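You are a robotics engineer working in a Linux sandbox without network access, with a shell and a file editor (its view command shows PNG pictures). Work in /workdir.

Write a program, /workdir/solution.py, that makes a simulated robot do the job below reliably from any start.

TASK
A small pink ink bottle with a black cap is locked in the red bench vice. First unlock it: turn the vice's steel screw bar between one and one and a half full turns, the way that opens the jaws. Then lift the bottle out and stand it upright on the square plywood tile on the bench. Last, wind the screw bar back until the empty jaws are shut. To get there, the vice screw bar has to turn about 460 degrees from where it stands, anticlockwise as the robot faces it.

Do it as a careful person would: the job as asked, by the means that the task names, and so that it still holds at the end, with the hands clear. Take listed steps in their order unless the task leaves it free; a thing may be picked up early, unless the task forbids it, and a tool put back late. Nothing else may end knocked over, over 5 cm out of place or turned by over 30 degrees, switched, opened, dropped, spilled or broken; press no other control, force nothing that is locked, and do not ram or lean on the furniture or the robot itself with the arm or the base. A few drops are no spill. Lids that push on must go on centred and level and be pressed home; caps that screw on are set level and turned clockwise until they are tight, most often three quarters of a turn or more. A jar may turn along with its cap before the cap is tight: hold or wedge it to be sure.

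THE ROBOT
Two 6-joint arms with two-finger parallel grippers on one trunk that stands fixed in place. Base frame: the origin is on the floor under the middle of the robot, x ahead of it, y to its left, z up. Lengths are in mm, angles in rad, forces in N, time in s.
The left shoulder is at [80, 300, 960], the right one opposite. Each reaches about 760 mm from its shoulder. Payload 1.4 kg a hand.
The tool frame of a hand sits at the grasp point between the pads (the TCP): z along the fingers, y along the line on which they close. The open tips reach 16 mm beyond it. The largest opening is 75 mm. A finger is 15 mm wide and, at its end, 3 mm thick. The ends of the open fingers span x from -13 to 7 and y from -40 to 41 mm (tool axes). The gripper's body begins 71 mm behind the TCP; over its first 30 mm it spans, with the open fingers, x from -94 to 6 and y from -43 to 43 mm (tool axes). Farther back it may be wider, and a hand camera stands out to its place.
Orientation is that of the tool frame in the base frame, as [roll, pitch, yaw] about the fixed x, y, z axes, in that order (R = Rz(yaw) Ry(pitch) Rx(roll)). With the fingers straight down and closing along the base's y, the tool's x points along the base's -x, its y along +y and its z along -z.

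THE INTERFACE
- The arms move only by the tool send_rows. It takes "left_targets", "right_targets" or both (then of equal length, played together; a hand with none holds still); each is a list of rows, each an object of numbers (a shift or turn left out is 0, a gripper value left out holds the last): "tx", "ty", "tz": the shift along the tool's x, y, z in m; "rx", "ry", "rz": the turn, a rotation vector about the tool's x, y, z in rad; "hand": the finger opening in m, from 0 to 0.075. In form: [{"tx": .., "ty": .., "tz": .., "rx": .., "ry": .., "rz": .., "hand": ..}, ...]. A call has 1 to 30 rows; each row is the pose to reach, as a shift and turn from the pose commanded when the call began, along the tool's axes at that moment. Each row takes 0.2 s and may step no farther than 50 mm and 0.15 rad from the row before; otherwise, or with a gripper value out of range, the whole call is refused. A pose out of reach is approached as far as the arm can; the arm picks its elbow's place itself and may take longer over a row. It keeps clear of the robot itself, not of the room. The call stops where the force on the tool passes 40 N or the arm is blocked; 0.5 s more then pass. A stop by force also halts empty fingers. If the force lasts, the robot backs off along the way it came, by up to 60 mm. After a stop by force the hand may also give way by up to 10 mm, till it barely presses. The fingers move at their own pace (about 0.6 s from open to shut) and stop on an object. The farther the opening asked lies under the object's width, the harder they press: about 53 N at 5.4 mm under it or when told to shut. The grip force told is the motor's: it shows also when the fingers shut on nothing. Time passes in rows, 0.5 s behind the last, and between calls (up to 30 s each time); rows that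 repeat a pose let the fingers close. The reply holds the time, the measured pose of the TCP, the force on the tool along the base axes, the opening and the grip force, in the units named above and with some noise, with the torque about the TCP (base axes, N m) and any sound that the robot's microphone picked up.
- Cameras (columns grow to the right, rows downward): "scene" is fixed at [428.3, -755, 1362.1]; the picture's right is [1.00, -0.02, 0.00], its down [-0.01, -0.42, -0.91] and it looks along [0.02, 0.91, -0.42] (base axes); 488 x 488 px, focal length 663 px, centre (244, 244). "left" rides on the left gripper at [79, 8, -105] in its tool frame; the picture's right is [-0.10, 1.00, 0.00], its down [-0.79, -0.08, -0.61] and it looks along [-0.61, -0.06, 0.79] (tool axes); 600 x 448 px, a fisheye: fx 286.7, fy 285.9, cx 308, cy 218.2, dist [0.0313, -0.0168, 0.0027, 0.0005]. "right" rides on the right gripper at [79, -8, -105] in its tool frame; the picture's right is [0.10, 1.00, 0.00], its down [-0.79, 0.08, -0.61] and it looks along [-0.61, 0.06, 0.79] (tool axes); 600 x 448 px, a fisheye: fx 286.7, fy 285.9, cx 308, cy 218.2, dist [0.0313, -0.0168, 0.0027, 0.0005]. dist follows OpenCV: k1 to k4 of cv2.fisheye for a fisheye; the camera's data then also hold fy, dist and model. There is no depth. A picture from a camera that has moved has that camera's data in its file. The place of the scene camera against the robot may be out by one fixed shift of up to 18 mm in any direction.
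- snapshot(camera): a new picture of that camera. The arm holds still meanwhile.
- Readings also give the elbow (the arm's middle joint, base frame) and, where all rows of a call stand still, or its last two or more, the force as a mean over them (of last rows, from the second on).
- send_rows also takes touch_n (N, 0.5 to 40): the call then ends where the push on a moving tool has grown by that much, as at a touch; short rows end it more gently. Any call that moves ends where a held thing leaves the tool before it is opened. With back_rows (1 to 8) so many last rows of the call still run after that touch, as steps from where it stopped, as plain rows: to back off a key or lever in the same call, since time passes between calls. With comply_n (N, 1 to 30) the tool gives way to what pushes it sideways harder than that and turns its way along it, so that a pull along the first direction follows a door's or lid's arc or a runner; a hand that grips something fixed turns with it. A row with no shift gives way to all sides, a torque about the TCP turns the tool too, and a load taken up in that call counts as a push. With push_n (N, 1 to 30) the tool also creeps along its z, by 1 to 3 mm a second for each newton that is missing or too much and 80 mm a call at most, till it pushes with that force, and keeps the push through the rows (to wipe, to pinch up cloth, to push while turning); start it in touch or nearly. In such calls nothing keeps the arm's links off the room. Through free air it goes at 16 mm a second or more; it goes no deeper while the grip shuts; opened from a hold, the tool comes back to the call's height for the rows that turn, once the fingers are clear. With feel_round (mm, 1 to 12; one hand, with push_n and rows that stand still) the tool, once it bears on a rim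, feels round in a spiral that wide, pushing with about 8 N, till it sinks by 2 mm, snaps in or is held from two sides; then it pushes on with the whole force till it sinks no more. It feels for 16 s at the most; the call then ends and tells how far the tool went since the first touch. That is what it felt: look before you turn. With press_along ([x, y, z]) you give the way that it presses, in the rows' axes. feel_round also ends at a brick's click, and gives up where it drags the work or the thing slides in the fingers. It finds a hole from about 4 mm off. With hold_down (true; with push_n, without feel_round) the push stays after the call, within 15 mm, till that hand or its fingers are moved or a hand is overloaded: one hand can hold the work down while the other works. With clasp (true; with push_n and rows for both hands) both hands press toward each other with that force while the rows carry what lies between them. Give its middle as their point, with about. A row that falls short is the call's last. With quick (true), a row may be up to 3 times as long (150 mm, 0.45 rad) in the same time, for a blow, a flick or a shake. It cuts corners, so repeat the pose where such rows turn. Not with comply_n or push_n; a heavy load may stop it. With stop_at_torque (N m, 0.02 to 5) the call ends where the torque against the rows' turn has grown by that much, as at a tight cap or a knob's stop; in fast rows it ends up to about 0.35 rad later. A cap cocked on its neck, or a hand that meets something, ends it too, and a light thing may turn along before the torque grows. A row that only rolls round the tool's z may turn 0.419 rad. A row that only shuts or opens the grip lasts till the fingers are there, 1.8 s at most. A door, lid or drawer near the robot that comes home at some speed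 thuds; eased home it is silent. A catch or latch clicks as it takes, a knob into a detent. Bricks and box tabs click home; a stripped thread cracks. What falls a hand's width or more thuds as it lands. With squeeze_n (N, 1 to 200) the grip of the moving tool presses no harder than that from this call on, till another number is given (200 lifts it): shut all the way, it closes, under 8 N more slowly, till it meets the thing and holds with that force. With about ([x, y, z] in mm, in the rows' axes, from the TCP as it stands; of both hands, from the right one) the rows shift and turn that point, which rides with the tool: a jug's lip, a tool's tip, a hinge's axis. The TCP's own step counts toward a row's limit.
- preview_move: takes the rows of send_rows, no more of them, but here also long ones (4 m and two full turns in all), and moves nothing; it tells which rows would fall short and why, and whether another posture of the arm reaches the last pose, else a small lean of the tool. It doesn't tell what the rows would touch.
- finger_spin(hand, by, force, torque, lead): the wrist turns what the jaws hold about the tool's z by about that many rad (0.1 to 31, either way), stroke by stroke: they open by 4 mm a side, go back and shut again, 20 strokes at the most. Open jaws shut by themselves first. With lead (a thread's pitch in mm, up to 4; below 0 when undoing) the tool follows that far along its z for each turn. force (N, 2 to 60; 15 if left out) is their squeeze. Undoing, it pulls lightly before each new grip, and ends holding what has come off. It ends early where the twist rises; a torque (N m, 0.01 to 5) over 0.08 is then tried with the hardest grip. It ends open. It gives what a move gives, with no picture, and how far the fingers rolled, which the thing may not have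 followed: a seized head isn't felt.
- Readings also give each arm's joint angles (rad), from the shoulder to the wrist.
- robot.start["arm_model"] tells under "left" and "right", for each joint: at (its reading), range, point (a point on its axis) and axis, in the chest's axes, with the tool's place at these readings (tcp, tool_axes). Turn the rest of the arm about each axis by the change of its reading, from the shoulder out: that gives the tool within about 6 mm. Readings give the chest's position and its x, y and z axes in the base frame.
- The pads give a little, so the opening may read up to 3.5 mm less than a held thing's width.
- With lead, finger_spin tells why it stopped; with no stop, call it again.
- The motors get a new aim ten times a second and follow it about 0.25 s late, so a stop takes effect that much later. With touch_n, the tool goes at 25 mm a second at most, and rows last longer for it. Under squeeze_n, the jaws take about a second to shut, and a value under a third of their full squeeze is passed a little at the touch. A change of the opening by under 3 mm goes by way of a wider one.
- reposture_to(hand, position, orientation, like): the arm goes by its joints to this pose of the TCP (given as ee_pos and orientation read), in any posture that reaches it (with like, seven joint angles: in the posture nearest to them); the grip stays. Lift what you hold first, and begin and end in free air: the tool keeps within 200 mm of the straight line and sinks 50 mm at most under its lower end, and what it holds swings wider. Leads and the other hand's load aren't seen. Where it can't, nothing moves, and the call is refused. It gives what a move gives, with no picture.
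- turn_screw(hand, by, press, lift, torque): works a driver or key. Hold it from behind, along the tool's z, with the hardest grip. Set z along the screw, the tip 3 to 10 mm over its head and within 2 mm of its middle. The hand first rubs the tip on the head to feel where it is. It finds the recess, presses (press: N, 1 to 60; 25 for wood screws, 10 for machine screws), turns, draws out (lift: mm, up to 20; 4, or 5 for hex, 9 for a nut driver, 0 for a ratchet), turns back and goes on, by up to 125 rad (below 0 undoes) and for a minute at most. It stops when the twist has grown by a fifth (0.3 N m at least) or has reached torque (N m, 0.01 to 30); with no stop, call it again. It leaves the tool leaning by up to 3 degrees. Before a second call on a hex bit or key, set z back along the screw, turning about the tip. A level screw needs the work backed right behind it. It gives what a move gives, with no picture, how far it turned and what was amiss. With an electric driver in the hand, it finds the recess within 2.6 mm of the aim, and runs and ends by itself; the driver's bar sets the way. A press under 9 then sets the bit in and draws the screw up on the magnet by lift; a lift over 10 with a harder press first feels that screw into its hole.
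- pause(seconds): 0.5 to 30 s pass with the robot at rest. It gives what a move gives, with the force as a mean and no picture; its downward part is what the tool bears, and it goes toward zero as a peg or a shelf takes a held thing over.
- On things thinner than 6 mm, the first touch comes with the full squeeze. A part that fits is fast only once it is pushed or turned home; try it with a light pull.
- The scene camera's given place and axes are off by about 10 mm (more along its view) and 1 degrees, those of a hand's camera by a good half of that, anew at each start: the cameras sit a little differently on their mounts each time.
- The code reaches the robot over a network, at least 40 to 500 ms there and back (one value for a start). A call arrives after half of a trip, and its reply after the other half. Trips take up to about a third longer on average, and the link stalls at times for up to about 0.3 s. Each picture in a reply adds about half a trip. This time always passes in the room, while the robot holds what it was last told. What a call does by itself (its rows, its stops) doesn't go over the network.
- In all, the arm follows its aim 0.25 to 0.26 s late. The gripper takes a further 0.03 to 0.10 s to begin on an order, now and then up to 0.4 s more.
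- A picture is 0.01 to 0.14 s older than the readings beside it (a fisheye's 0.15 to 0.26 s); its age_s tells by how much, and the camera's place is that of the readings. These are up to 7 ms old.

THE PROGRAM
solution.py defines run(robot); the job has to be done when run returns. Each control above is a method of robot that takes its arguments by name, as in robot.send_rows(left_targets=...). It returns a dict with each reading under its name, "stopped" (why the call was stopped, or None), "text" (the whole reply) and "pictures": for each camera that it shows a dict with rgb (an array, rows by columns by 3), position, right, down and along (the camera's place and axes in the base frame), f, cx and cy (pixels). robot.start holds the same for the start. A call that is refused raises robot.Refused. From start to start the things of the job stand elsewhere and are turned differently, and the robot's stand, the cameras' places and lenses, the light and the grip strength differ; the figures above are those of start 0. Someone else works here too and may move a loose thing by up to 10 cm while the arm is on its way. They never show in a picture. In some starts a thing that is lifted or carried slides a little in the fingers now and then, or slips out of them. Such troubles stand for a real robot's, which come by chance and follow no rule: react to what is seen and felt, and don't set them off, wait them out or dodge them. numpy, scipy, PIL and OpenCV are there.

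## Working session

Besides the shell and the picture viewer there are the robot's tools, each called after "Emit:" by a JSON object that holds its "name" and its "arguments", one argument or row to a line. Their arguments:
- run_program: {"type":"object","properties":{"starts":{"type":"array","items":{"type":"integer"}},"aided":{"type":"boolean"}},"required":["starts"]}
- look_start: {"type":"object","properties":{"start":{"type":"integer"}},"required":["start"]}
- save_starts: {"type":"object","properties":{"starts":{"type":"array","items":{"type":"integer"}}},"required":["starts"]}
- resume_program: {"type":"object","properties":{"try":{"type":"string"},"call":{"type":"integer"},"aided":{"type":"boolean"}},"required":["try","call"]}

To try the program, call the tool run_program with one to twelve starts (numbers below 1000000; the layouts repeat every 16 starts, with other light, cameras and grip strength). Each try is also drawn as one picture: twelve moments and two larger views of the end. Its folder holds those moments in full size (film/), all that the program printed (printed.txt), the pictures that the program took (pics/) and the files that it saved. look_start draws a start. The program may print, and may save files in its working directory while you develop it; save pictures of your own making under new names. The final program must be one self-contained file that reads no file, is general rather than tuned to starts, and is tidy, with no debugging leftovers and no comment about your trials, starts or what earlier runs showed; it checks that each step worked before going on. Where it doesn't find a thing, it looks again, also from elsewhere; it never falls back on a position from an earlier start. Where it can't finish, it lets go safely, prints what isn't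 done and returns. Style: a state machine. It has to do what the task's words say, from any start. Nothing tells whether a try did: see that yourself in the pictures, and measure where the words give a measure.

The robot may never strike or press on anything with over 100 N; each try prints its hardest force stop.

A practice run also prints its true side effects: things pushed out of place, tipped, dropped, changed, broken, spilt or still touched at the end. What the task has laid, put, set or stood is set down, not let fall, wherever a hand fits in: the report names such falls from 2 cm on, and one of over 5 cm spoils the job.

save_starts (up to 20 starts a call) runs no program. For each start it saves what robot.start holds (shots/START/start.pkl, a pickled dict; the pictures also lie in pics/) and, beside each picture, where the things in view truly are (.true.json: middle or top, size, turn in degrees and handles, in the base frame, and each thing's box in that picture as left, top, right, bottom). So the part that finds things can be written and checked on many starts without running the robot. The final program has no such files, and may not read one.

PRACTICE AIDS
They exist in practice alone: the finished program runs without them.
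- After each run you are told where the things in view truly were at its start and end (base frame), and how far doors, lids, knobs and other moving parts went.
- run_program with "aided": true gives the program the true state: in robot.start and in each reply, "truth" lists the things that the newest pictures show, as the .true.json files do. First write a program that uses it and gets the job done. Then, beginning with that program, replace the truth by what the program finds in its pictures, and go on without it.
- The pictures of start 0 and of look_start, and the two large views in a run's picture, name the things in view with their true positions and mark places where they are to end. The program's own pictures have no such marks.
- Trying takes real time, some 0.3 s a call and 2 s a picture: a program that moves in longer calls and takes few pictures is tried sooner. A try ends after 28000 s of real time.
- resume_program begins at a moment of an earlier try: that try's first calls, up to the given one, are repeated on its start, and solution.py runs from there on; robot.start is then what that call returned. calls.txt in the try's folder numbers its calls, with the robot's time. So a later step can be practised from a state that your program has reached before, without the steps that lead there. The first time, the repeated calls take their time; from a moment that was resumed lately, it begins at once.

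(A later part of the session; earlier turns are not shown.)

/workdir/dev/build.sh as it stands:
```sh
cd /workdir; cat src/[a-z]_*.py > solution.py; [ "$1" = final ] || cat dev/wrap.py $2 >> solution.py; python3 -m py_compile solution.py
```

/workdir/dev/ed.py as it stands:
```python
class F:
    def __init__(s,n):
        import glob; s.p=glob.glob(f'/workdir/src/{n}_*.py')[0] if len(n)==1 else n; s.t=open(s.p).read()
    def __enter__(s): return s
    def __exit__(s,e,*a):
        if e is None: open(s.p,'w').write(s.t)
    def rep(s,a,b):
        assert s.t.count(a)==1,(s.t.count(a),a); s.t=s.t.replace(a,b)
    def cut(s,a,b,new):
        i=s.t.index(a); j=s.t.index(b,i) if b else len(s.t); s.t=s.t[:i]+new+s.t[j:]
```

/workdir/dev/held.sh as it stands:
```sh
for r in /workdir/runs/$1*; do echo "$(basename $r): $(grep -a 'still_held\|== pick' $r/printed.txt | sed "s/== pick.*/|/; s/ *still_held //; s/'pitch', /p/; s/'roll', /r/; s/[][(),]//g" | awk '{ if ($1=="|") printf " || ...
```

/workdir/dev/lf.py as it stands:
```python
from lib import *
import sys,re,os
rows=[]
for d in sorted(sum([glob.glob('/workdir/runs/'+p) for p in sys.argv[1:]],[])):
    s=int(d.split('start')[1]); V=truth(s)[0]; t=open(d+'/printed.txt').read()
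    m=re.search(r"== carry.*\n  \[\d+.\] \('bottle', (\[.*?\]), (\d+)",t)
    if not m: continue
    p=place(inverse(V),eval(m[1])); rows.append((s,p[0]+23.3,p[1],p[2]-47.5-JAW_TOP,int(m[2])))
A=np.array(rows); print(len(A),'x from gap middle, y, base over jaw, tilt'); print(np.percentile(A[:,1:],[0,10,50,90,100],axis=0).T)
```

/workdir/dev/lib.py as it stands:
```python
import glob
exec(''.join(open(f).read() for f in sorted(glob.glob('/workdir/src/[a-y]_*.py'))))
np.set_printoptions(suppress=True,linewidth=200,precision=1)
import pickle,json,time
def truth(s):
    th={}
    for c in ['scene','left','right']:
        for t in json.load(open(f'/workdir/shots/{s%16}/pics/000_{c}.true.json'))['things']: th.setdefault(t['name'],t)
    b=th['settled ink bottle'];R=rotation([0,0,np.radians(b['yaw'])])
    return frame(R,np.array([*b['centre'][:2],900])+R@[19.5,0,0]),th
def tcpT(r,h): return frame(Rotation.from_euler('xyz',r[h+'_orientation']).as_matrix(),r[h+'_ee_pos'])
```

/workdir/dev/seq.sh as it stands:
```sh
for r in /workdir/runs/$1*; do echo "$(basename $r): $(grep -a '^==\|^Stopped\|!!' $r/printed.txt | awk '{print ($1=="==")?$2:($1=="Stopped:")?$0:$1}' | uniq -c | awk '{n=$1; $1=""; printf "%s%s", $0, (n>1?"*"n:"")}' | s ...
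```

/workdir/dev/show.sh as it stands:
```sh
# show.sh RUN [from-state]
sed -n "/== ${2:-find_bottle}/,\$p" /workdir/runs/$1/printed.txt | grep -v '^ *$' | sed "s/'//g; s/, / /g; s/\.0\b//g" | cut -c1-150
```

Emit:
{"name": "run_program", "arguments": {
  "starts": [200,201,202,203,204,205,206,207,208,209,210,213],
  "aided": true
}}

```text
start 200: the program ran to its end; ended at 212 s after 133 calls; force stops 0; side effects: none; picture: runs/029_start200/film.png
truly, at the start (base frame, mm): vice screw bar middle [512.0, -300.0, 946.0], turned to 2340.0 degrees (shut 0.0, open 200.0); settled ink bottle middle [603.0, -300.0, 1010.0], turned 0.0 degrees; plywood tile middle [781.0, 16.0, 904.0], turned 91.0 degrees; damp filament spool middle [140.0, -856.0, 932.0], turned -180.0 degrees; new filament spool middle [440.0, -826.0, 932.0], turned -180.0 degrees
truly, at the end (base frame, mm): vice screw bar middle [504.0, -300.0, 946.0], turned to 2800.3 degrees (shut 0.0, open 200.0); settled ink bottle middle [774.0, 23.0, 956.0], turned 31.0 degrees; plywood tile middle [781.0, 16.0, 904.0], turned 91.0 degrees; vice jaw middle [579.0, -300.0, 970.0], slid to 46.7 (shut 0.0, open 80.0)
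truly, parts that move: vice screw bar turns from 0 (shut) to 200 (open) degrees: 2340 at the start, 2340 to 2800.3 on the way, 2800.3 at the end; vice jaw slides from 0 (shut) to 80 (open) mm: 39 at the start, 39 to 46.7 on the way, 46.7 at the end

start 201: the program ran to its end; ended at 142 s after 88 calls; force stops 0; side effects: none; picture: runs/029_start201/film.png
truly, at the start (base frame, mm): vice screw bar middle [462.0, -300.0, 946.0], turned to 2340.0 degrees (shut 0.0, open 200.0); settled ink bottle middle [553.0, -300.0, 1010.0], turned 0.0 degrees; plywood tile middle [706.0, -117.0, 904.0], turned -31.0 degrees; vice jaw middle [537.0, -300.0, 970.0], slid to 39.0 (shut 0.0, open 80.0); new ball bearing middle [716.0, 182.0, 906.0], turned -90.0 degrees
truly, at the end (base frame, mm): vice screw bar middle [454.0, -300.0, 946.0], turned to 2799.4 degrees (shut 0.0, open 200.0); settled ink bottle middle [706.0, -119.0, 956.0], turned 17.0 degrees; plywood tile middle [706.0, -117.0, 904.0], turned -31.0 degrees; vice jaw middle [529.0, -300.0, 970.0], slid to 46.7 (shut 0.0, open 80.0)
truly, parts that move: vice screw bar turns from 0 (shut) to 200 (open) degrees: 2340 at the start, 2340 to 2799.4 on the way, 2799.4 at the end; vice jaw slides from 0 (shut) to 80 (open) mm: 39 at the start, 39 to 46.7 on the way, 46.7 at the end

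start 202: the program ran to its end; ended at 163 s after 96 calls; force stops 0; side effects: none; picture: runs/029_start202/film.png
truly, at the start (base frame, mm): vice screw bar middle [562.0, -350.0, 946.0], turned to 2340.0 degrees (shut 0.0, open 200.0); settled ink bottle middle [653.0, -350.0, 1010.0], turned 0.0 degrees; plywood tile middle [699.0, 25.0, 904.0], turned -86.0 degrees; damp filament spool middle [190.0, -906.0, 932.0], turned -180.0 degrees; new filament spool middle [490.0, -876.0, 932.0], turned -180.0 degrees; new ball bearing middle [816.0, 259.0, 906.0], turned -90.0 degrees
truly, at the end (base frame, mm): vice screw bar middle [554.0, -350.0, 946.0], turned to 2801.2 degrees (shut 0.0, open 200.0); settled ink bottle middle [699.0, 25.0, 956.0], turned 34.0 degrees; plywood tile middle [699.0, 25.0, 904.0], turned -86.0 degrees; vice jaw middle [629.0, -350.0, 970.0], slid to 46.7 (shut 0.0, open 80.0)
truly, parts that move: vice screw bar turns from 0 (shut) to 200 (open) degrees: 2340 at the start, 2340 to 2801.2 on the way, 2801.2 at the end; vice jaw slides from 0 (shut) to 80 (open) mm: 39 at the start, 39 to 46.7 on the way, 46.7 at the end

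start 203: the program ran to its end; ended at 195 s after 129 calls; force stops 0; side effects: none; picture: runs/029_start203/film.png
truly, at the start (base frame, mm): vice screw bar middle [562.0, -150.0, 946.0], turned to 2340.0 degrees (shut 0.0, open 200.0); settled ink bottle middle [653.0, -150.0, 1010.0], turned 0.0 degrees; plywood tile middle [695.0, 258.0, 904.0], turned 40.0 degrees; vice jaw middle [637.0, -150.0, 970.0], slid to 39.0 (shut 0.0, open 80.0); new filament spool middle [490.0, -676.0, 932.0], turned -180.0 degrees; new ball bearing middle [816.0, 340.0, 906.0], turned -90.0 degrees
truly, at the end (base frame, mm): vice screw bar middle [554.0, -150.0, 946.0], turned to 2799.8 degrees (shut 0.0, open 200.0); settled ink bottle middle [695.0, 260.0, 956.0], turned 37.0 degrees; plywood tile middle [695.0, 258.0, 904.0], turned 40.0 degrees; new filament spool middle [490.0, -676.0, 932.0], turned -180.0 degrees; damp filament spool middle [190.0, -706.0, 932.0], turned -180.0 degrees; vice jaw middle [629.0, -150.0, 970.0], slid to 46.7 (shut 0.0, open 80.0)
truly, parts that move: vice screw bar turns from 0 (shut) to 200 (open) degrees: 2340 at the start, 2340 to 2799.8 on the way, 2799.8 at the end; vice jaw slides from 0 (shut) to 80 (open) mm: 39 at the start, 39 to 46.7 on the way, 46.7 at the end

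start 204: the program ran to its end; ended at 160 s after 96 calls; force stops 0; side effects: none; picture: runs/029_start204/film.png
truly, at the start (base frame, mm): vice screw bar middle [462.0, -300.0, 946.0], turned to 2340.0 degrees (shut 0.0, open 200.0); settled ink bottle middle [553.0, -300.0, 1010.0], turned 0.0 degrees; plywood tile middle [683.0, 147.0, 904.0], turned 16.0 degrees; vice jaw middle [537.0, -300.0, 970.0], slid to 39.0 (shut 0.0, open 80.0); new ball bearing middle [716.0, 320.0, 906.0], turned -90.0 degrees
truly, at the end (base frame, mm): vice screw bar middle [454.0, -300.0, 946.0], turned to 2799.6 degrees (shut 0.0, open 200.0); settled ink bottle middle [683.0, 145.0, 956.0], turned 33.0 degrees; plywood tile middle [683.0, 147.0, 904.0], turned 16.0 degrees; vice jaw middle [529.0, -300.0, 970.0], slid to 46.7 (shut 0.0, open 80.0); new ball bearing middle [716.0, 320.0, 906.0], turned -90.0 degrees
truly, parts that move: vice screw bar turns from 0 (shut) to 200 (open) degrees: 2340 at the start, 2340 to 2799.6 on the way, 2799.6 at the end; vice jaw slides from 0 (shut) to 80 (open) mm: 39 at the start, 39 to 46.7 on the way, 46.7 at the end

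start 205: the program ran to its end; ended at 137 s after 90 calls; force stops 0; side effects: none; picture: runs/029_start205/film.png
truly, at the start (base frame, mm): vice screw bar middle [462.0, -300.0, 946.0], turned to 2340.0 degrees (shut 0.0, open 200.0); settled ink bottle middle [553.0, -300.0, 1010.0], turned 0.0 degrees; plywood tile middle [775.0, -22.0, 904.0], turned -132.0 degrees; vice jaw middle [537.0, -300.0, 970.0], slid to 39.0 (shut 0.0, open 80.0); new ball bearing middle [761.0, 130.0, 906.0], turned -90.0 degrees
truly, at the end (base frame, mm): vice screw bar middle [454.0, -300.0, 946.0], turned to 2795.9 degrees (shut 0.0, open 200.0); settled ink bottle middle [766.0, -23.0, 956.0], turned 21.0 degrees; plywood tile middle [775.0, -22.0, 904.0], turned -132.0 degrees; vice jaw middle [529.0, -300.0, 970.0], slid to 46.6 (shut 0.0, open 80.0)
truly, parts that move: vice screw bar turns from 0 (shut) to 200 (open) degrees: 2340 at the start, 2340 to 2795.9 on the way, 2795.9 at the end; vice jaw slides from 0 (shut) to 80 (open) mm: 39 at the start, 39 to 46.6 on the way, 46.6 at the end

start 206: the program ran to its end; ended at 170 s after 94 calls; force stops 0; side effects: none; picture: runs/029_start206/film.png
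truly, at the start (base frame, mm): vice screw bar middle [462.0, -300.0, 946.0], turned to 2340.0 degrees (shut 0.0, open 200.0); settled ink bottle middle [553.0, -300.0, 1010.0], turned 0.0 degrees; plywood tile middle [641.0, -68.0, 904.0], turned -58.0 degrees; vice jaw middle [537.0, -300.0, 970.0], slid to 39.0 (shut 0.0, open 80.0); new ball bearing middle [716.0, 54.0, 906.0], turned -90.0 degrees
truly, at the end (base frame, mm): vice screw bar middle [454.0, -300.0, 946.0], turned to 2799.8 degrees (shut 0.0, open 200.0); settled ink bottle middle [642.0, -69.0, 956.0], turned 22.0 degrees; plywood tile middle [641.0, -68.0, 904.0], turned -59.0 degrees; vice jaw middle [529.0, -300.0, 970.0], slid to 46.7 (shut 0.0, open 80.0)
truly, parts that move: vice screw bar turns from 0 (shut) to 200 (open) degrees: 2340 at the start, 2340 to 2799.8 on the way, 2799.8 at the end; vice jaw slides from 0 (shut) to 80 (open) mm: 39 at the start, 39 to 46.7 on the way, 46.7 at the end

start 207: the program ran to its end; ended at 141 s after 95 calls; force stops 0; side effects: none; picture: runs/029_start207/film.png
truly, at the start (base frame, mm): vice screw bar middle [503.0, 8.0, 946.0], turned to 2340.0 degrees (shut 0.0, open 200.0); settled ink bottle middle [568.0, 73.0, 1010.0], turned 45.0 degrees; plywood tile middle [547.0, 359.0, 904.0], turned 41.0 degrees; new ball bearing middle [320.0, 551.0, 906.0], turned -45.0 degrees; vice jaw middle [556.0, 61.0, 970.0], slid to 39.0 (shut 0.0, open 80.0); damp filament spool middle [634.0, -648.0, 932.0], turned -135.0 degrees; new filament spool middle [824.0, -414.0, 932.0], turned -135.0 degrees
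truly, at the end (base frame, mm): vice screw bar middle [498.0, 3.0, 946.0], turned to 2797.8 degrees (shut 0.0, open 200.0); settled ink bottle middle [547.0, 358.0, 956.0], turned 77.0 degrees; plywood tile middle [547.0, 359.0, 904.0], turned 41.0 degrees; new ball bearing middle [320.0, 551.0, 906.0], turned -45.0 degrees; damp filament spool middle [634.0, -648.0, 932.0], turned -135.0 degrees; vice jaw middle [551.0, 56.0, 970.0], slid to 46.6 (shut 0.0, open 80.0)
truly, parts that move: vice screw bar turns from 0 (shut) to 200 (open) degrees: 2340 at the start, 2340 to 2797.8 on the way, 2797.8 at the end; vice jaw slides from 0 (shut) to 80 (open) mm: 39 at the start, 39 to 46.6 on the way, 46.6 at the end

start 208: the program ran to its end; ended at 147 s after 99 calls; force stops 0; side effects: none; picture: runs/029_start208/film.png
truly, at the start (base frame, mm): vice screw bar middle [462.0, -300.0, 946.0], turned to 2340.0 degrees (shut 0.0, open 200.0); settled ink bottle middle [553.0, -300.0, 1010.0], turned 0.0 degrees; plywood tile middle [609.0, 163.0, 904.0], turned 88.0 degrees; vice jaw middle [537.0, -300.0, 970.0], slid to 39.0 (shut 0.0, open 80.0); new ball bearing middle [716.0, 259.0, 906.0], turned -90.0 degrees
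truly, at the end (base frame, mm): vice screw bar middle [454.0, -300.0, 946.0], turned to 2796.0 degrees (shut 0.0, open 200.0); settled ink bottle middle [615.0, 167.0, 956.0], turned 41.0 degrees; plywood tile middle [611.0, 165.0, 904.0], turned 88.0 degrees; vice jaw middle [529.0, -300.0, 970.0], slid to 46.6 (shut 0.0, open 80.0)
truly, parts that move: vice screw bar turns from 0 (shut) to 200 (open) degrees: 2340 at the start, 2340 to 2796 on the way, 2796 at the end; vice jaw slides from 0 (shut) to 80 (open) mm: 39 at the start, 39 to 46.6 on the way, 46.6 at the end

start 209: the program ran to its end; ended at 173 s after 118 calls; force stops 0; side effects: none; picture: runs/029_start209/film.png
truly, at the start (base frame, mm): vice screw bar middle [574.0, 8.0, 946.0], turned to 2340.0 degrees (shut 0.0, open 200.0); settled ink bottle middle [638.0, 73.0, 1010.0], turned 45.0 degrees; plywood tile middle [619.0, 448.0, 904.0], turned -180.0 degrees; new ball bearing middle [531.0, 573.0, 906.0], turned -45.0 degrees; vice jaw middle [627.0, 61.0, 970.0], slid to 39.0 (shut 0.0, open 80.0)
truly, at the end (base frame, mm): vice screw bar middle [569.0, 3.0, 946.0], turned to 2802.0 degrees (shut 0.0, open 200.0); settled ink bottle middle [618.0, 447.0, 956.0], turned 82.0 degrees; plywood tile middle [619.0, 448.0, 904.0], turned -180.0 degrees; new ball bearing middle [531.0, 573.0, 906.0], turned -45.0 degrees
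truly, parts that move: vice screw bar turns from 0 (shut) to 200 (open) degrees: 2340 at the start, 2340 to 2802.1 on the way, 2802 at the end; vice jaw slides from 0 (shut) to 80 (open) mm: 39 at the start, 39 to 46.7 on the way, 46.7 at the end

start 210: the program ran to its end; ended at 130 s after 93 calls; force stops 0; side effects: none; picture: runs/029_start210/film.png
truly, at the start (base frame, mm): vice screw bar middle [512.0, -300.0, 946.0], turned to 2340.0 degrees (shut 0.0, open 200.0); settled ink bottle middle [603.0, -300.0, 1010.0], turned 0.0 degrees; plywood tile middle [732.0, -83.0, 904.0], turned 164.0 degrees; damp filament spool middle [140.0, -856.0, 932.0], turned -180.0 degrees; new filament spool middle [440.0, -826.0, 932.0], turned -180.0 degrees; new ball bearing middle [766.0, 239.0, 906.0], turned -90.0 degrees
truly, at the end (base frame, mm): vice screw bar middle [504.0, -300.0, 946.0], turned to 2798.8 degrees (shut 0.0, open 200.0); settled ink bottle middle [737.0, -83.0, 956.0], turned 17.0 degrees; plywood tile middle [732.0, -83.0, 904.0], turned 164.0 degrees; vice jaw middle [579.0, -300.0, 970.0], slid to 46.6 (shut 0.0, open 80.0); new filament spool middle [440.0, -826.0, 932.0], turned -180.0 degrees
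truly, parts that move: vice screw bar turns from 0 (shut) to 200 (open) degrees: 2340 at the start, 2340 to 2798.9 on the way, 2798.8 at the end; vice jaw slides from 0 (shut) to 80 (open) mm: 39 at the start, 39 to 46.6 on the way, 46.6 at the end

start 213: the program ran to its end; ended at 284 s after 168 calls; force stops 0; side effects: none; picture: runs/029_start213/film.png
truly, at the start (base frame, mm): vice screw bar middle [612.0, -200.0, 946.0], turned to 2340.0 degrees (shut 0.0, open 200.0); settled ink bottle middle [703.0, -200.0, 1010.0], turned 0.0 degrees; plywood tile middle [821.0, 152.0, 904.0], turned 177.0 degrees; vice jaw middle [687.0, -200.0, 970.0], slid to 39.0 (shut 0.0, open 80.0)
truly, at the end (base frame, mm): vice screw bar middle [604.0, -200.0, 946.0], turned to 2800.0 degrees (shut 0.0, open 200.0); settled ink bottle middle [822.0, 150.0, 956.0], turned 29.0 degrees; plywood tile middle [821.0, 152.0, 904.0], turned 177.0 degrees; vice jaw middle [679.0, -200.0, 970.0], slid to 46.7 (shut 0.0, open 80.0); new filament spool middle [540.0, -726.0, 932.0], turned -180.0 degrees
truly, parts that move: vice screw bar turns from 0 (shut) to 200 (open) degrees: 2340 at the start, 2340 to 2800 on the way, 2800 at the end; vice jaw slides from 0 (shut) to 80 (open) mm: 39 at the start, 39 to 46.7 on the way, 46.7 at the end
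```

```bash
cd /workdir && export OMP_NUM_THREADS=1 && sh dev/seq.sh 029 && sh dev/held.sh 029 && cd dev && python3 lf.py '029*'; sh show.sh 029_start208 pick
```

```text
029_start200:  unlock*3 c_unlocked f_bottle f_tile take_stock plan pick carry aim set_down c_placed take_stock plan pick carry c_tile aim set_down c_placed take_stock
029_start201:  unlock*3 c_unlocked f_bottle f_tile take_stock plan pick carry c_tile aim set_down c_placed take_stock
029_start202:  unlock*3 c_unlocked f_bottle f_tile take_stock plan pick carry c_tile aim set_down c_placed take_stock
029_start203:  unlock*3 c_unlocked f_bottle f_tile take_stock plan pick carry aim set_down c_placed take_stock plan pick carry c_tile aim set_down c_placed take_stock
029_start204:  unlock*3 c_unlocked f_bottle f_tile take_stock plan pick carry c_tile aim set_down c_placed take_stock
029_start205:  unlock*3 c_unlocked f_bottle f_tile take_stock plan pick carry c_tile aim set_down c_placed take_stock
029_start206:  unlock*3 c_unlocked f_bottle f_tile take_stock plan pick carry c_tile aim set_down c_placed take_stock
029_start207:  unlock*3 c_unlocked f_bottle f_tile take_stock plan pick carry c_tile aim set_down c_placed take_stock
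029_start208:  unlock*3 c_unlocked f_bottle f_tile take_stock plan pick carry c_tile aim set_down c_placed take_stock
029_start209:  unlock*3 c_unlocked f_bottle f_tile take_stock plan pick !![69] carry f_bottle f_tile take_stock plan pick carry c_tile aim set_down c_placed take_stock
029_start210:  unlock !![23] unlock !![33] unlock c_unlocked f_bottle f_tile take_stock plan pick carry c_tile aim set_down c_placed take_stock
029_start213:  unlock*3 c_unlocked f_bottle f_tile take_stock plan pick carry aim set_down c_placed take_stock plan pick carry c_tile aim set_down c_placed take_stock plan pick carry c_tile aim set_down c_placed take_stock
029_start200:  || [19 x4 z-1 p32] [19 x4 z-0 p31] [19 x4 z-0 p30]  || [19 x3 z3 p31] [19 x3 z3 p31] [19 x3 z1 p32] 
029_start201:  || [19 x4 z3 p23] [19 x4 z2 p24] [19 x4 z2 p23] 
029_start202:  || [20 x3 z2 p22] [20 x3 z1 p24] [20 x4 z1 p23] 
029_start203:  || [20 x4 z3 p30] [20 x5 z1 p31] [20 x5 z1 p29]  || [20 x4 z3 p23] [20 x4 z3 p23] [20 x4 z2 p23] 
029_start204:  || [10 x21 z16 p30] [10 x21 z15 p31] [10 x21 z15 p31] 
029_start205:  || [20 x3 z4 p30] [20 x3 z3 p31] [20 x3 z4 p30] 
029_start206:  || [20 x7 z-2 p25] [20 x8 z-3 p25] [20 x8 z-1 p23] 
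029_start207:  || [20 x2 z4 p26] [20 x2 z4 p25] [20 x2 z4 p24] 
029_start208:  || [19 x6 z4 p24] [19 x8 z5 p23] [19 x11 z6 p22] 
029_start209:  || [75 x0 z0 ]  || [20 x1 z7 p24] [20 x2 z6 p25] [20 x2 z6 p22] 
029_start210:  || [20 x2 z3 p25] [20 x2 z3 p24] [20 x2 z3 p24] 
029_start213:  || [20 x3 z1 p24] [20 x4 z0 p25] [20 x4 z0 p25]  || [20 x2 z6 p20] [20 x2 z5 p20] [20 x2 z6 p20]  || [20 x2 z8 p31] [20 x3 z8 p31] [20 x3 z7 p31] 
12 x from gap middle, y, base over jaw, tilt
[[ -5.2  -4.1  -1.7   2.8   4.5]
 [ -2.   -1.9   0.    0.6   2.1]
 [-62.2  -4.2  14.8  16.7  17.8]
 [  0.    0.1   1.    1.    2. ]]
== pick t 81.8 cpu 12 (turned 459) right
  [54r] (bottle [545 -300 1010] 0) (d tile [609 163 904] 0)
      fit_vice 326 0.82 gap 46.7 [-0.8  0.9 -0.4  0.1 -0.1  0.2]
      see_bottle 0.61 ([556.8 -293.4 1030] yaw 0 pitch -90)
      grasp right ([554.1 -293.4 1033.9] yaw 1 pitch 23)
  [56r] (bottle [545 -300 1010] 0) (d tile [609 163 904] 0)
      fit_vice 164 0.63 gap 46.7 [-1.1  0.1 -1.2 -0.5 -0.1  0.2]
      fit_vice 163 0.63 gap 46.7 [-1.1  0.  -1.3 -0.4 -0.2  0.2]
      grasp right ([554.1 -293.4 1033.9] yaw 1 pitch 23)
  [58r] (bottle [545 -300 1010] 0) (d tile [609 163 904] 0)
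      fit_vice 134 0.72 gap 46.6 [-0.8 -1.1  0.5 -0.3  0.2  0.1]
      fit_vice 134 0.72 gap 46.6 [-0.8 -1.1  0.5 -0.3  0.2  0.1]
      grasp right ([554.1 -293.4 1033.9] yaw 1 pitch 23)
      settle [ 1.2 -0.1  3.3 -0.  -0.3 -0.1] z 1057
      settle [ 0.7 -0.1 -0.8  0.   0.2  0. ] z 1033.1
      grip 19.3 ([555.5 -293.4 1033.8] yaw 1 pitch 23.1)
      settle [-0.4 -0.5  0.2  0.1  0.6 -0. ] z 1114.7
== carry t 102.7 cpu 13 (turned 459) right
  [68r] (bottle [548 -302 1086] 1) (d tile [609 163 904] 0)
      still_held 19.3 ([5.8 0.2 4.1] pitch 24 roll 0)
      stand right (([618.8 171.2 984.7] yaw 40 pitch 21.8) 4)
== check_tile t 118.7 cpu 14 (turned 459) right
  [81r] (bottle [569 125 973] 1) (d tile [609 163 904] 0)
      fit_vice 0 0 gap 46.6 [-0. -0.  0.  0.  0. -0.]
      fit_vice 0 0 gap 46.6 [-0. -0.  0.  0.  0. -0.]
      find_tile 1.03 [626. 187. 909.]
== aim t 118.7 cpu 14 (turned 459) right
  [82r] (bottle [569 125 973] 1) (d tile [609 163 904] 0)
      still_held 19.3 ([8.5 0.1 5] pitch 23 roll 0)
      stand right (([621.4 173.6 986.8] yaw 40 pitch 23.3) 4)
      settle [-0.4 -0.3 -1.4 -0.3  0.2 -0. ] z 1012.4
      settle [ 0.1 -1.5 -0.  -0.1  0.3 -0.2] z 1004.7
== set_down t 126.1 cpu 15 (turned 459) right
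      sink True ([623.8 174 995.3] yaw 40 pitch 18.9) base [629.  178.7 917.8]
  [93r] (bottle [613 166 957] 3) (d tile [611 165 904] 0)
      still_held 19.2 ([11.2 0 5.5] pitch 22 roll 0)
== check_placed t 137.5 cpu 15 (turned 459) right
  [98r] (bottle [615 167 956] 0) (d tile [611 165 904] 0)
      fit_vice 0 0 gap 46.6 [-0.  0.  0. -0. -0. -0.]
      fit_vice 0 0 gap 46.6 [-0.  0.  0. -0. -0. -0.]
      see_bottle 0.5 ([637.2 182.5 977] yaw -37 pitch -89.4)
      find_tile 1.05 [627. 180. 909.]
== take_stock t 141.5 cpu 16 (turned 459) right
```

```bash
cd /workdir/dev && sh show.sh 029_start209 pick | head -32; grep -a '!!' ../runs/029_start209/printed.txt ../runs/029_start210/printed.txt; python3 - <<'E'
import pickle
for s,rng in ((209,range(66,74)),(210,[22,23,24,32,33,34])):
    L=pickle.load(open(f'/workdir/runs/029_start{s}/log.pkl','rb'))
    for i in rng:
        n,k,r=L[i]
        side='left' if 'left_targets' in k or k.get('camera')=='left' else 'right'
        print(s,i,n,side,r.get('time_s'),r.get(side+'_ee_pos'),r.get(side+'_finger_gap'),r.get(side+'_contact_force'),r.get('stopped'))
E
```

```text
== pick t 85.5 cpu 12 (turned 458) left
  [57l] (bottle [633 67 1010] 0) (d tile [619 448 904] 0)
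      fit_vice 398 0.9 gap 46.8 [ 1.7  0.9 -1.8  0.4 -0.1 -0.1]
      see_bottle 0.71 ([651.3 75.5 1030] yaw 0 pitch -90)
      grasp left ([648.8 76.5 1033.9] yaw -21 pitch 23)
  [59l] (bottle [633 67 1010] 0) (d tile [619 448 904] 0)
      fit_vice 250 0.83 gap 46.6 [ 1.9 -3.1 -0.4  0.4  0.4 -0.4]
      grasp left ([648.8 76.5 1033.9] yaw -21 pitch 23)
  [61l] (bottle [633 67 1010] 0) (d tile [619 448 904] 0)
      fit_vice 167 0.58 gap 46.7 [ 0.4  0.7  1.9  0.9  0.5 -0.6]
      fit_vice 168 0.59 gap 46.7 [ 0.4  0.7  1.9  0.9  0.5 -0.6]
      grasp left ([648.8 76.5 1033.9] yaw -21 pitch 23)
      settle [ 0.3 -0.2 -0.4  0.   0.1 -0.1] z 1053.2
      settle [ 0.  -0.2  0.6  0.1  0.2  0.1] z 1034.5
      grip 19.5 ([649.7 76.8 1035.6] yaw -21 pitch 23)
  !![69] {stopped: stopped in row 8 (left hand): the held thing left the tool; the commanded pose is now the measured one stopped in row 8 (left hand)
      settle [-0.1 -0.2  2.4 -0.3 -0.4 -0.1] z 1117
== carry t 106.5 cpu 14 (turned 458) left
  [71l] (bottle [638 74 1010] 0) (d tile [619 448 904] 0)
      still_held 74.9 None
== find_bottle t 108.8 cpu 14 (turned 458) left
  [74l] (bottle [638 74 1010] 0) (d tile [619 448 904] 0)
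      fit_vice 368 0.85 gap 46.8 [-0.7  0.2 -2.  -0.1 -0.4 -0. ]
      see_bottle 0.7 ([655.7 82.1 1030] yaw 0 pitch -90)
== find_tile t 110.8 cpu 15 (turned 458) left
  [76l] (bottle [638 74 1010] 0) (d tile [619 448 904] 0)
      fit_vice 469 0.99 gap 46.8 [-1.5  0.  -1.4 -0.2 -0.2 -0.1]
      find_tile 1.1 [640. 458. 909.]
== take_stock t 114.2 cpu 15 (turned 458) left
== plan t 114.2 cpu 15 (turned 458) left
      grasp left ([653.2 83 1033.9] yaw -20 pitch 23)
      grasp right ([652.9 80.3 1033.3] yaw 33 pitch 13)
../runs/029_start209/printed.txt:  !![69] {'stopped': 'stopped in row 8 (left hand): the held thing left the tool; the commanded pose is now the measured one', 'stopped in row 8 (left hand)': 'the held thing left the tool; the commanded pose is now the measured 
../runs/029_start210/printed.txt:  !![23] {'right hand out of reach, approached as far as the arm can': "row 1 (row 1: the arm can't take that pose from this posture; short by 0.0 mm and 0.052 rad)"}
../runs/029_start210/printed.txt:  !![33] {'right hand out of reach, approached as far as the arm can': "row 1 (row 1: the arm can't take that pose from this posture; short by 0.0 mm and 0.052 rad)"}
209 66 send_rows left 100.5 [624.9, 70.3, 1039.9] 34.4 [-5.9, 2.2, -1.1] None
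209 67 send_rows left 101.7 [631.1, 68.5, 1036.0] 34.4 [-6.7, 2.3, -1.0] None
209 68 send_rows left 103.3 [632.0, 69.0, 1037.2] 19.5 [-4.5, 0.8, 0.8] None
209 69 send_rows left 105.5 [634.1, 71.5, 1108.3] 0.0 [3.3, -1.7, 1.4] stopped in row 8 (left hand): the held thing left the tool; the commanded pose is now the measured one
209 70 send_rows left 106.5 [635.9, 73.0, 1118.3] 0.0 [-10.8, 2.9, -5.4] None
209 71 snapshot left None None None None None
209 72 send_rows left 108.8 [586.9, 91.7, 1169.6] 74.9 [4.5, -1.4, 1.4] None
209 73 send_rows left 110.8 [448.4, 113.1, 1137.6] 74.9 [1.2, 0.9, 1.7] None
210 22 send_rows right 30.6 [495.2, -299.5, 949.2] 30.8 [-2.8, 3.0, -1.7] None
210 23 send_rows right 32.0 [495.0, -299.0, 949.2] 54.6 [-0.4, -0.4, 0.2] None
210 24 reposture_to right 32.8 [495.0, -298.8, 949.1] 54.6 [0.2, -0.5, 0.0] None
210 32 send_rows right 44.8 [494.3, -299.6, 948.6] 30.6 [-3.5, 2.8, -1.4] None
210 33 send_rows right 46.6 [494.1, -299.2, 948.9] 55.3 [-0.1, 1.0, 0.1] None
210 34 reposture_to right 47.4 [494.0, -298.9, 949.2] 55.3 [0.3, 0.8, -0.1] None
```

```bash
cd /workdir/dev && python3 - <<'E'
from ed import F
with F('e') as f:
    f.rep('''        """How the arm can take the bottle by its collar, the camera toward the base, or None."""
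''','''        """How the arm can take the bottle by its collar, the camera toward the base, or None.

        From the vice it is lifted to over the middle of the gap, so that it rubs on no jaw.
        """
''')
E
cd .. && sh dev/build.sh final && cp solution.py dev/bak/final_030.py && md5sum solution.py && diff dev/bak/final_026.py solution.py; python3 -m pyflakes solution.py 2>&1 | head; grep -n 'open(\|pickle\|truth\|print(' solution.py; awk 'length>100' solution.py | wc -l; head -30 solution.py
```

```text
49933720fec4aafb280e0235be56a2aa  solution.py
1014,1015c1014,1018
<         """How the arm can take the bottle by its collar, the camera toward the base, or None."""
<         toward = heading(arm.bearing(self.bottle[:3, 3]))
---
>         """How the arm can take the bottle by its collar, the camera toward the base, or None.
> 
>         From the vice it is lifted to over the middle of the gap, so that it rubs on no jaw.
>         """
>         toward, off_jaw = heading(arm.bearing(self.bottle[:3, 3])), np.zeros(3)
1017a1021
>             off_jaw = (2 - self.gap / 2 - self.local(self.bottle[:3, 3])[0]) * self.vice[:3, 0]
1031c1035,1036
<                 return Grasp(pose, shifted(pose, lift), inverse(in_hand))
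---
>                 lifted = self.within_reach(arm, shifted(pose, lift + off_jaw))
>                 return Grasp(pose, lifted, inverse(in_hand))
python3.13: No module named pyflakes
1200:            print(f"Stopped: {trouble}. Not done: {undone}.")
0
"""Unlock the bench vice, stand its ink bottle on the plywood tile, wind the vice shut.

The arms' readings are degrees and millimetres off, so the hands are placed by sight:
a solid model of the vice is fitted to the hand pictures, and each fit teaches a model
of the arm's error. A hand grips the screw bar at its hub and turns it with the wrist,
half a turn at a time. The bottle is carried by the collar of its cap, and changes
hands on the bench where one arm can't reach both the vice and the tile.
Job, at the end of the file, is the state machine.

Poses are 4 x 4 matrices in the base frame. Lengths are in mm, angles in rad.
"""
import itertools
from collections import Counter, namedtuple

import cv2
import numpy as np
from scipy.spatial import ConvexHull
from scipy.spatial.transform import Rotation

DEG = np.pi / 180
TURN = 2 * np.pi
UP = np.array([0.0, 0.0, 1.0])


# ---------------------------------------------------------------- geometry

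def rotation(vector):
    return cv2.Rodrigues(np.array(vector, float))[0]
```

Emit:
{"name": "run_program", "arguments": {
  "starts": [216,217,218,219,220,221,222,223,224,225,226,227]
}}

```text
start 216: the program ran to its end; ended at 548 s after 288 calls; force stops 0; side effects: none; picture: runs/030_start216/film.png
truly, at the start (base frame, mm): vice screw bar middle [512.0, -300.0, 946.0], turned to 2340.0 degrees (shut 0.0, open 200.0); settled ink bottle middle [603.0, -300.0, 1010.0], turned 0.0 degrees; plywood tile middle [781.0, 16.0, 904.0], turned 91.0 degrees; damp filament spool middle [140.0, -856.0, 932.0], turned -180.0 degrees; new filament spool middle [440.0, -826.0, 932.0], turned -180.0 degrees
truly, at the end (base frame, mm): vice screw bar middle [551.0, -300.0, 946.0], turned to -0.0 degrees (shut 0.0, open 200.0); settled ink bottle middle [773.0, 17.0, 956.0], turned 31.0 degrees; plywood tile middle [781.0, 16.0, 904.0], turned 91.0 degrees; vice jaw middle [626.0, -300.0, 970.0], slid to -0.0 (shut 0.0, open 80.0)
truly, parts that move: vice screw bar turns from 0 (shut) to 200 (open) degrees: 2340 at the start, -0 to 2799.1 on the way, -0 at the end; vice jaw slides from 0 (shut) to 80 (open) mm: 39 at the start, 0 to 46.7 on the way, -0 at the end

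start 217: the program ran to its end; ended at 395 s after 247 calls; force stops 0; side effects: none; picture: runs/030_start217/film.png
truly, at the start (base frame, mm): vice screw bar middle [462.0, -300.0, 946.0], turned to 2340.0 degrees (shut 0.0, open 200.0); settled ink bottle middle [553.0, -300.0, 1010.0], turned 0.0 degrees; plywood tile middle [706.0, -117.0, 904.0], turned -31.0 degrees; vice jaw middle [537.0, -300.0, 970.0], slid to 39.0 (shut 0.0, open 80.0); new ball bearing middle [716.0, 182.0, 906.0], turned -90.0 degrees
truly, at the end (base frame, mm): vice screw bar middle [501.0, -300.0, 946.0], turned to -0.0 degrees (shut 0.0, open 200.0); settled ink bottle middle [707.0, -118.0, 956.0], turned 16.0 degrees; plywood tile middle [706.0, -117.0, 904.0], turned -31.0 degrees; vice jaw middle [576.0, -300.0, 970.0], slid to -0.0 (shut 0.0, open 80.0)
truly, parts that move: vice screw bar turns from 0 (shut) to 200 (open) degrees: 2340 at the start, -0 to 2800.5 on the way, -0 at the end; vice jaw slides from 0 (shut) to 80 (open) mm: 39 at the start, 0 to 46.7 on the way, -0 at the end

start 218: the program ran to its end; ended at 399 s after 268 calls; force stops 0; side effects: none; picture: runs/030_start218/film.png
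truly, at the start (base frame, mm): vice screw bar middle [562.0, -350.0, 946.0], turned to 2340.0 degrees (shut 0.0, open 200.0); settled ink bottle middle [653.0, -350.0, 1010.0], turned 0.0 degrees; plywood tile middle [699.0, 25.0, 904.0], turned -86.0 degrees; damp filament spool middle [190.0, -906.0, 932.0], turned -180.0 degrees; new filament spool middle [490.0, -876.0, 932.0], turned -180.0 degrees; new ball bearing middle [816.0, 259.0, 906.0], turned -90.0 degrees
truly, at the end (base frame, mm): vice screw bar middle [601.0, -350.0, 946.0], turned to -0.0 degrees (shut 0.0, open 200.0); settled ink bottle middle [698.0, 24.0, 956.0], turned 33.0 degrees; plywood tile middle [699.0, 25.0, 904.0], turned -86.0 degrees; vice jaw middle [676.0, -350.0, 970.0], slid to -0.0 (shut 0.0, open 80.0)
truly, parts that move: vice screw bar turns from 0 (shut) to 200 (open) degrees: 2340 at the start, -0 to 2800.3 on the way, -0 at the end; vice jaw slides from 0 (shut) to 80 (open) mm: 39 at the start, 0 to 46.7 on the way, -0 at the end

start 219: the program ran to its end; ended at 468 s after 298 calls; force stops 0; side effects: none; picture: runs/030_start219/film.png
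truly, at the start (base frame, mm): vice screw bar middle [562.0, -150.0, 946.0], turned to 2340.0 degrees (shut 0.0, open 200.0); settled ink bottle middle [653.0, -150.0, 1010.0], turned 0.0 degrees; plywood tile middle [695.0, 258.0, 904.0], turned 40.0 degrees; vice jaw middle [637.0, -150.0, 970.0], slid to 39.0 (shut 0.0, open 80.0); new filament spool middle [490.0, -676.0, 932.0], turned -180.0 degrees; new ball bearing middle [816.0, 340.0, 906.0], turned -90.0 degrees
truly, at the end (base frame, mm): vice screw bar middle [601.0, -150.0, 946.0], turned to -0.0 degrees (shut 0.0, open 200.0); settled ink bottle middle [699.0, 259.0, 956.0], turned 31.0 degrees; plywood tile middle [695.0, 258.0, 904.0], turned 40.0 degrees; new filament spool middle [490.0, -676.0, 932.0], turned -180.0 degrees; damp filament spool middle [190.0, -706.0, 932.0], turned -180.0 degrees
truly, parts that move: vice screw bar turns from 0 (shut) to 200 (open) degrees: 2340 at the start, -0 to 2800.2 on the way, -0 at the end; vice jaw slides from 0 (shut) to 80 (open) mm: 39 at the start, 0 to 46.7 on the way, -0 at the end

start 220: the program ran to its end; ended at 443 s after 253 calls; force stops 0; side effects: none; picture: runs/030_start220/film.png
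truly, at the start (base frame, mm): vice screw bar middle [462.0, -300.0, 946.0], turned to 2340.0 degrees (shut 0.0, open 200.0); settled ink bottle middle [553.0, -300.0, 1010.0], turned 0.0 degrees; plywood tile middle [683.0, 147.0, 904.0], turned 16.0 degrees; vice jaw middle [537.0, -300.0, 970.0], slid to 39.0 (shut 0.0, open 80.0); new ball bearing middle [716.0, 320.0, 906.0], turned -90.0 degrees
truly, at the end (base frame, mm): vice screw bar middle [501.0, -300.0, 946.0], turned to 0.0 degrees (shut 0.0, open 200.0); settled ink bottle middle [676.0, 133.0, 956.0], turned 38.0 degrees; plywood tile middle [683.0, 147.0, 904.0], turned 16.0 degrees; vice jaw middle [576.0, -300.0, 970.0], slid to 0.0 (shut 0.0, open 80.0); new ball bearing middle [716.0, 320.0, 906.0], turned -90.0 degrees
truly, parts that move: vice screw bar turns from 0 (shut) to 200 (open) degrees: 2340 at the start, -0 to 2799.8 on the way, 0 at the end; vice jaw slides from 0 (shut) to 80 (open) mm: 39 at the start, -0 to 46.7 on the way, 0 at the end

start 221: the program ran to its end; ended at 430 s after 248 calls; force stops 0; side effects: none; picture: runs/030_start221/film.png
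truly, at the start (base frame, mm): vice screw bar middle [462.0, -300.0, 946.0], turned to 2340.0 degrees (shut 0.0, open 200.0); settled ink bottle middle [553.0, -300.0, 1010.0], turned 0.0 degrees; plywood tile middle [775.0, -22.0, 904.0], turned -132.0 degrees; vice jaw middle [537.0, -300.0, 970.0], slid to 39.0 (shut 0.0, open 80.0); new ball bearing middle [761.0, 130.0, 906.0], turned -90.0 degrees
truly, at the end (base frame, mm): vice screw bar middle [501.0, -300.0, 946.0], turned to -0.0 degrees (shut 0.0, open 200.0); settled ink bottle middle [765.0, -24.0, 956.0], turned 22.0 degrees; plywood tile middle [775.0, -22.0, 904.0], turned -132.0 degrees; vice jaw middle [576.0, -300.0, 970.0], slid to -0.0 (shut 0.0, open 80.0)
truly, parts that move: vice screw bar turns from 0 (shut) to 200 (open) degrees: 2340 at the start, -0 to 2794.3 on the way, -0 at the end; vice jaw slides from 0 (shut) to 80 (open) mm: 39 at the start, -0 to 46.6 on the way, -0 at the end

start 222: the program ran to its end; ended at 393 s after 254 calls; force stops 0; side effects: none; picture: runs/030_start222/film.png
truly, at the start (base frame, mm): vice screw bar middle [462.0, -300.0, 946.0], turned to 2340.0 degrees (shut 0.0, open 200.0); settled ink bottle middle [553.0, -300.0, 1010.0], turned 0.0 degrees; plywood tile middle [641.0, -68.0, 904.0], turned -58.0 degrees; vice jaw middle [537.0, -300.0, 970.0], slid to 39.0 (shut 0.0, open 80.0); new ball bearing middle [716.0, 54.0, 906.0], turned -90.0 degrees
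truly, at the end (base frame, mm): vice screw bar middle [501.0, -300.0, 946.0], turned to -0.0 degrees (shut 0.0, open 200.0); settled ink bottle middle [642.0, -69.0, 956.0], turned 21.0 degrees; plywood tile middle [641.0, -68.0, 904.0], turned -59.0 degrees; vice jaw middle [576.0, -300.0, 970.0], slid to -0.0 (shut 0.0, open 80.0)
truly, parts that move: vice screw bar turns from 0 (shut) to 200 (open) degrees: 2340 at the start, -0 to 2797.9 on the way, -0 at the end; vice jaw slides from 0 (shut) to 80 (open) mm: 39 at the start, 0 to 46.6 on the way, -0 at the end

start 223: the program ran to its end; ended at 474 s after 267 calls; force stops 0; side effects: none; picture: runs/030_start223/film.png
truly, at the start (base frame, mm): vice screw bar middle [503.0, 8.0, 946.0], turned to 2340.0 degrees (shut 0.0, open 200.0); settled ink bottle middle [568.0, 73.0, 1010.0], turned 45.0 degrees; plywood tile middle [547.0, 359.0, 904.0], turned 41.0 degrees; new ball bearing middle [320.0, 551.0, 906.0], turned -45.0 degrees; vice jaw middle [556.0, 61.0, 970.0], slid to 39.0 (shut 0.0, open 80.0); damp filament spool middle [634.0, -648.0, 932.0], turned -135.0 degrees; new filament spool middle [824.0, -414.0, 932.0], turned -135.0 degrees
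truly, at the end (base frame, mm): vice screw bar middle [531.0, 36.0, 946.0], turned to -0.0 degrees (shut 0.0, open 200.0); settled ink bottle middle [544.0, 360.0, 956.0], turned 80.0 degrees; plywood tile middle [547.0, 359.0, 904.0], turned 41.0 degrees; new ball bearing middle [320.0, 551.0, 906.0], turned -45.0 degrees; vice jaw middle [584.0, 89.0, 970.0], slid to 0.0 (shut 0.0, open 80.0); damp filament spool middle [634.0, -648.0, 932.0], turned -135.0 degrees; ear defenders middle [669.0, 740.0, 941.0], turned -45.0 degrees
truly, parts that move: vice screw bar turns from 0 (shut) to 200 (open) degrees: 2340 at the start, -0 to 2796.7 on the way, -0 at the end; vice jaw slides from 0 (shut) to 80 (open) mm: 39 at the start, 0 to 46.6 on the way, 0 at the end

start 224: the program ran to its end; ended at 440 s after 263 calls; force stops 0; side effects: none; picture: runs/030_start224/film.png
truly, at the start (base frame, mm): vice screw bar middle [462.0, -300.0, 946.0], turned to 2340.0 degrees (shut 0.0, open 200.0); settled ink bottle middle [553.0, -300.0, 1010.0], turned 0.0 degrees; plywood tile middle [609.0, 163.0, 904.0], turned 88.0 degrees; vice jaw middle [537.0, -300.0, 970.0], slid to 39.0 (shut 0.0, open 80.0); new ball bearing middle [716.0, 259.0, 906.0], turned -90.0 degrees
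truly, at the end (base frame, mm): vice screw bar middle [501.0, -300.0, 946.0], turned to -0.0 degrees (shut 0.0, open 200.0); settled ink bottle middle [610.0, 163.0, 956.0], turned 41.0 degrees; plywood tile middle [609.0, 163.0, 904.0], turned 88.0 degrees; vice jaw middle [576.0, -300.0, 970.0], slid to -0.0 (shut 0.0, open 80.0)
truly, parts that move: vice screw bar turns from 0 (shut) to 200 (open) degrees: 2340 at the start, -0 to 2794.8 on the way, -0 at the end; vice jaw slides from 0 (shut) to 80 (open) mm: 39 at the start, -0 to 46.6 on the way, -0 at the end

start 225: the program ran to its end; ended at 429 s after 270 calls; force stops 0; side effects: none; picture: runs/030_start225/film.png
truly, at the start (base frame, mm): vice screw bar middle [574.0, 8.0, 946.0], turned to 2340.0 degrees (shut 0.0, open 200.0); settled ink bottle middle [638.0, 73.0, 1010.0], turned 45.0 degrees; plywood tile middle [619.0, 448.0, 904.0], turned -180.0 degrees; new ball bearing middle [531.0, 573.0, 906.0], turned -45.0 degrees; vice jaw middle [627.0, 61.0, 970.0], slid to 39.0 (shut 0.0, open 80.0)
truly, at the end (base frame, mm): vice screw bar middle [602.0, 36.0, 946.0], turned to -0.0 degrees (shut 0.0, open 200.0); settled ink bottle middle [617.0, 449.0, 956.0], turned 82.0 degrees; plywood tile middle [619.0, 448.0, 904.0], turned -180.0 degrees; new ball bearing middle [531.0, 573.0, 906.0], turned -45.0 degrees
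truly, parts that move: vice screw bar turns from 0 (shut) to 200 (open) degrees: 2340 at the start, -0 to 2799.4 on the way, -0 at the end; vice jaw slides from 0 (shut) to 80 (open) mm: 39 at the start, -0 to 46.7 on the way, 0 at the end

start 226: the program ran to its end; ended at 422 s after 254 calls; force stops 0; side effects: none; picture: runs/030_start226/film.png
truly, at the start (base frame, mm): vice screw bar middle [512.0, -300.0, 946.0], turned to 2340.0 degrees (shut 0.0, open 200.0); settled ink bottle middle [603.0, -300.0, 1010.0], turned 0.0 degrees; plywood tile middle [732.0, -83.0, 904.0], turned 164.0 degrees; damp filament spool middle [140.0, -856.0, 932.0], turned -180.0 degrees; new filament spool middle [440.0, -826.0, 932.0], turned -180.0 degrees; new ball bearing middle [766.0, 239.0, 906.0], turned -90.0 degrees
truly, at the end (base frame, mm): vice screw bar middle [551.0, -300.0, 946.0], turned to -0.0 degrees (shut 0.0, open 200.0); settled ink bottle middle [730.0, -80.0, 956.0], turned 19.0 degrees; plywood tile middle [732.0, -83.0, 904.0], turned 164.0 degrees; vice jaw middle [626.0, -300.0, 970.0], slid to -0.0 (shut 0.0, open 80.0)
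truly, parts that move: vice screw bar turns from 0 (shut) to 200 (open) degrees: 2340 at the start, -0 to 2798.5 on the way, -0 at the end; vice jaw slides from 0 (shut) to 80 (open) mm: 39 at the start, 0 to 46.6 on the way, -0 at the end

start 227: the program ran to its end; ended at 390 s after 251 calls; force stops 0; side effects: none; picture: runs/030_start227/film.png
truly, at the start (base frame, mm): vice screw bar middle [512.0, -300.0, 946.0], turned to 2340.0 degrees (shut 0.0, open 200.0); settled ink bottle middle [603.0, -300.0, 1010.0], turned 0.0 degrees; plywood tile middle [657.0, 8.0, 904.0], turned -179.0 degrees; damp filament spool middle [140.0, -856.0, 932.0], turned -180.0 degrees; new filament spool middle [440.0, -826.0, 932.0], turned -180.0 degrees; new ball bearing middle [766.0, 202.0, 906.0], turned -90.0 degrees
truly, at the end (base frame, mm): vice screw bar middle [551.0, -300.0, 946.0], turned to -0.0 degrees (shut 0.0, open 200.0); settled ink bottle middle [661.0, 11.0, 956.0], turned 28.0 degrees; plywood tile middle [657.0, 8.0, 904.0], turned -179.0 degrees; vice jaw middle [626.0, -300.0, 970.0], slid to -0.0 (shut 0.0, open 80.0)
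truly, parts that move: vice screw bar turns from 0 (shut) to 200 (open) degrees: 2340 at the start, -0 to 2797.7 on the way, -0 at the end; vice jaw slides from 0 (shut) to 80 (open) mm: 39 at the start, 0 to 46.6 on the way, -0 at the end
```

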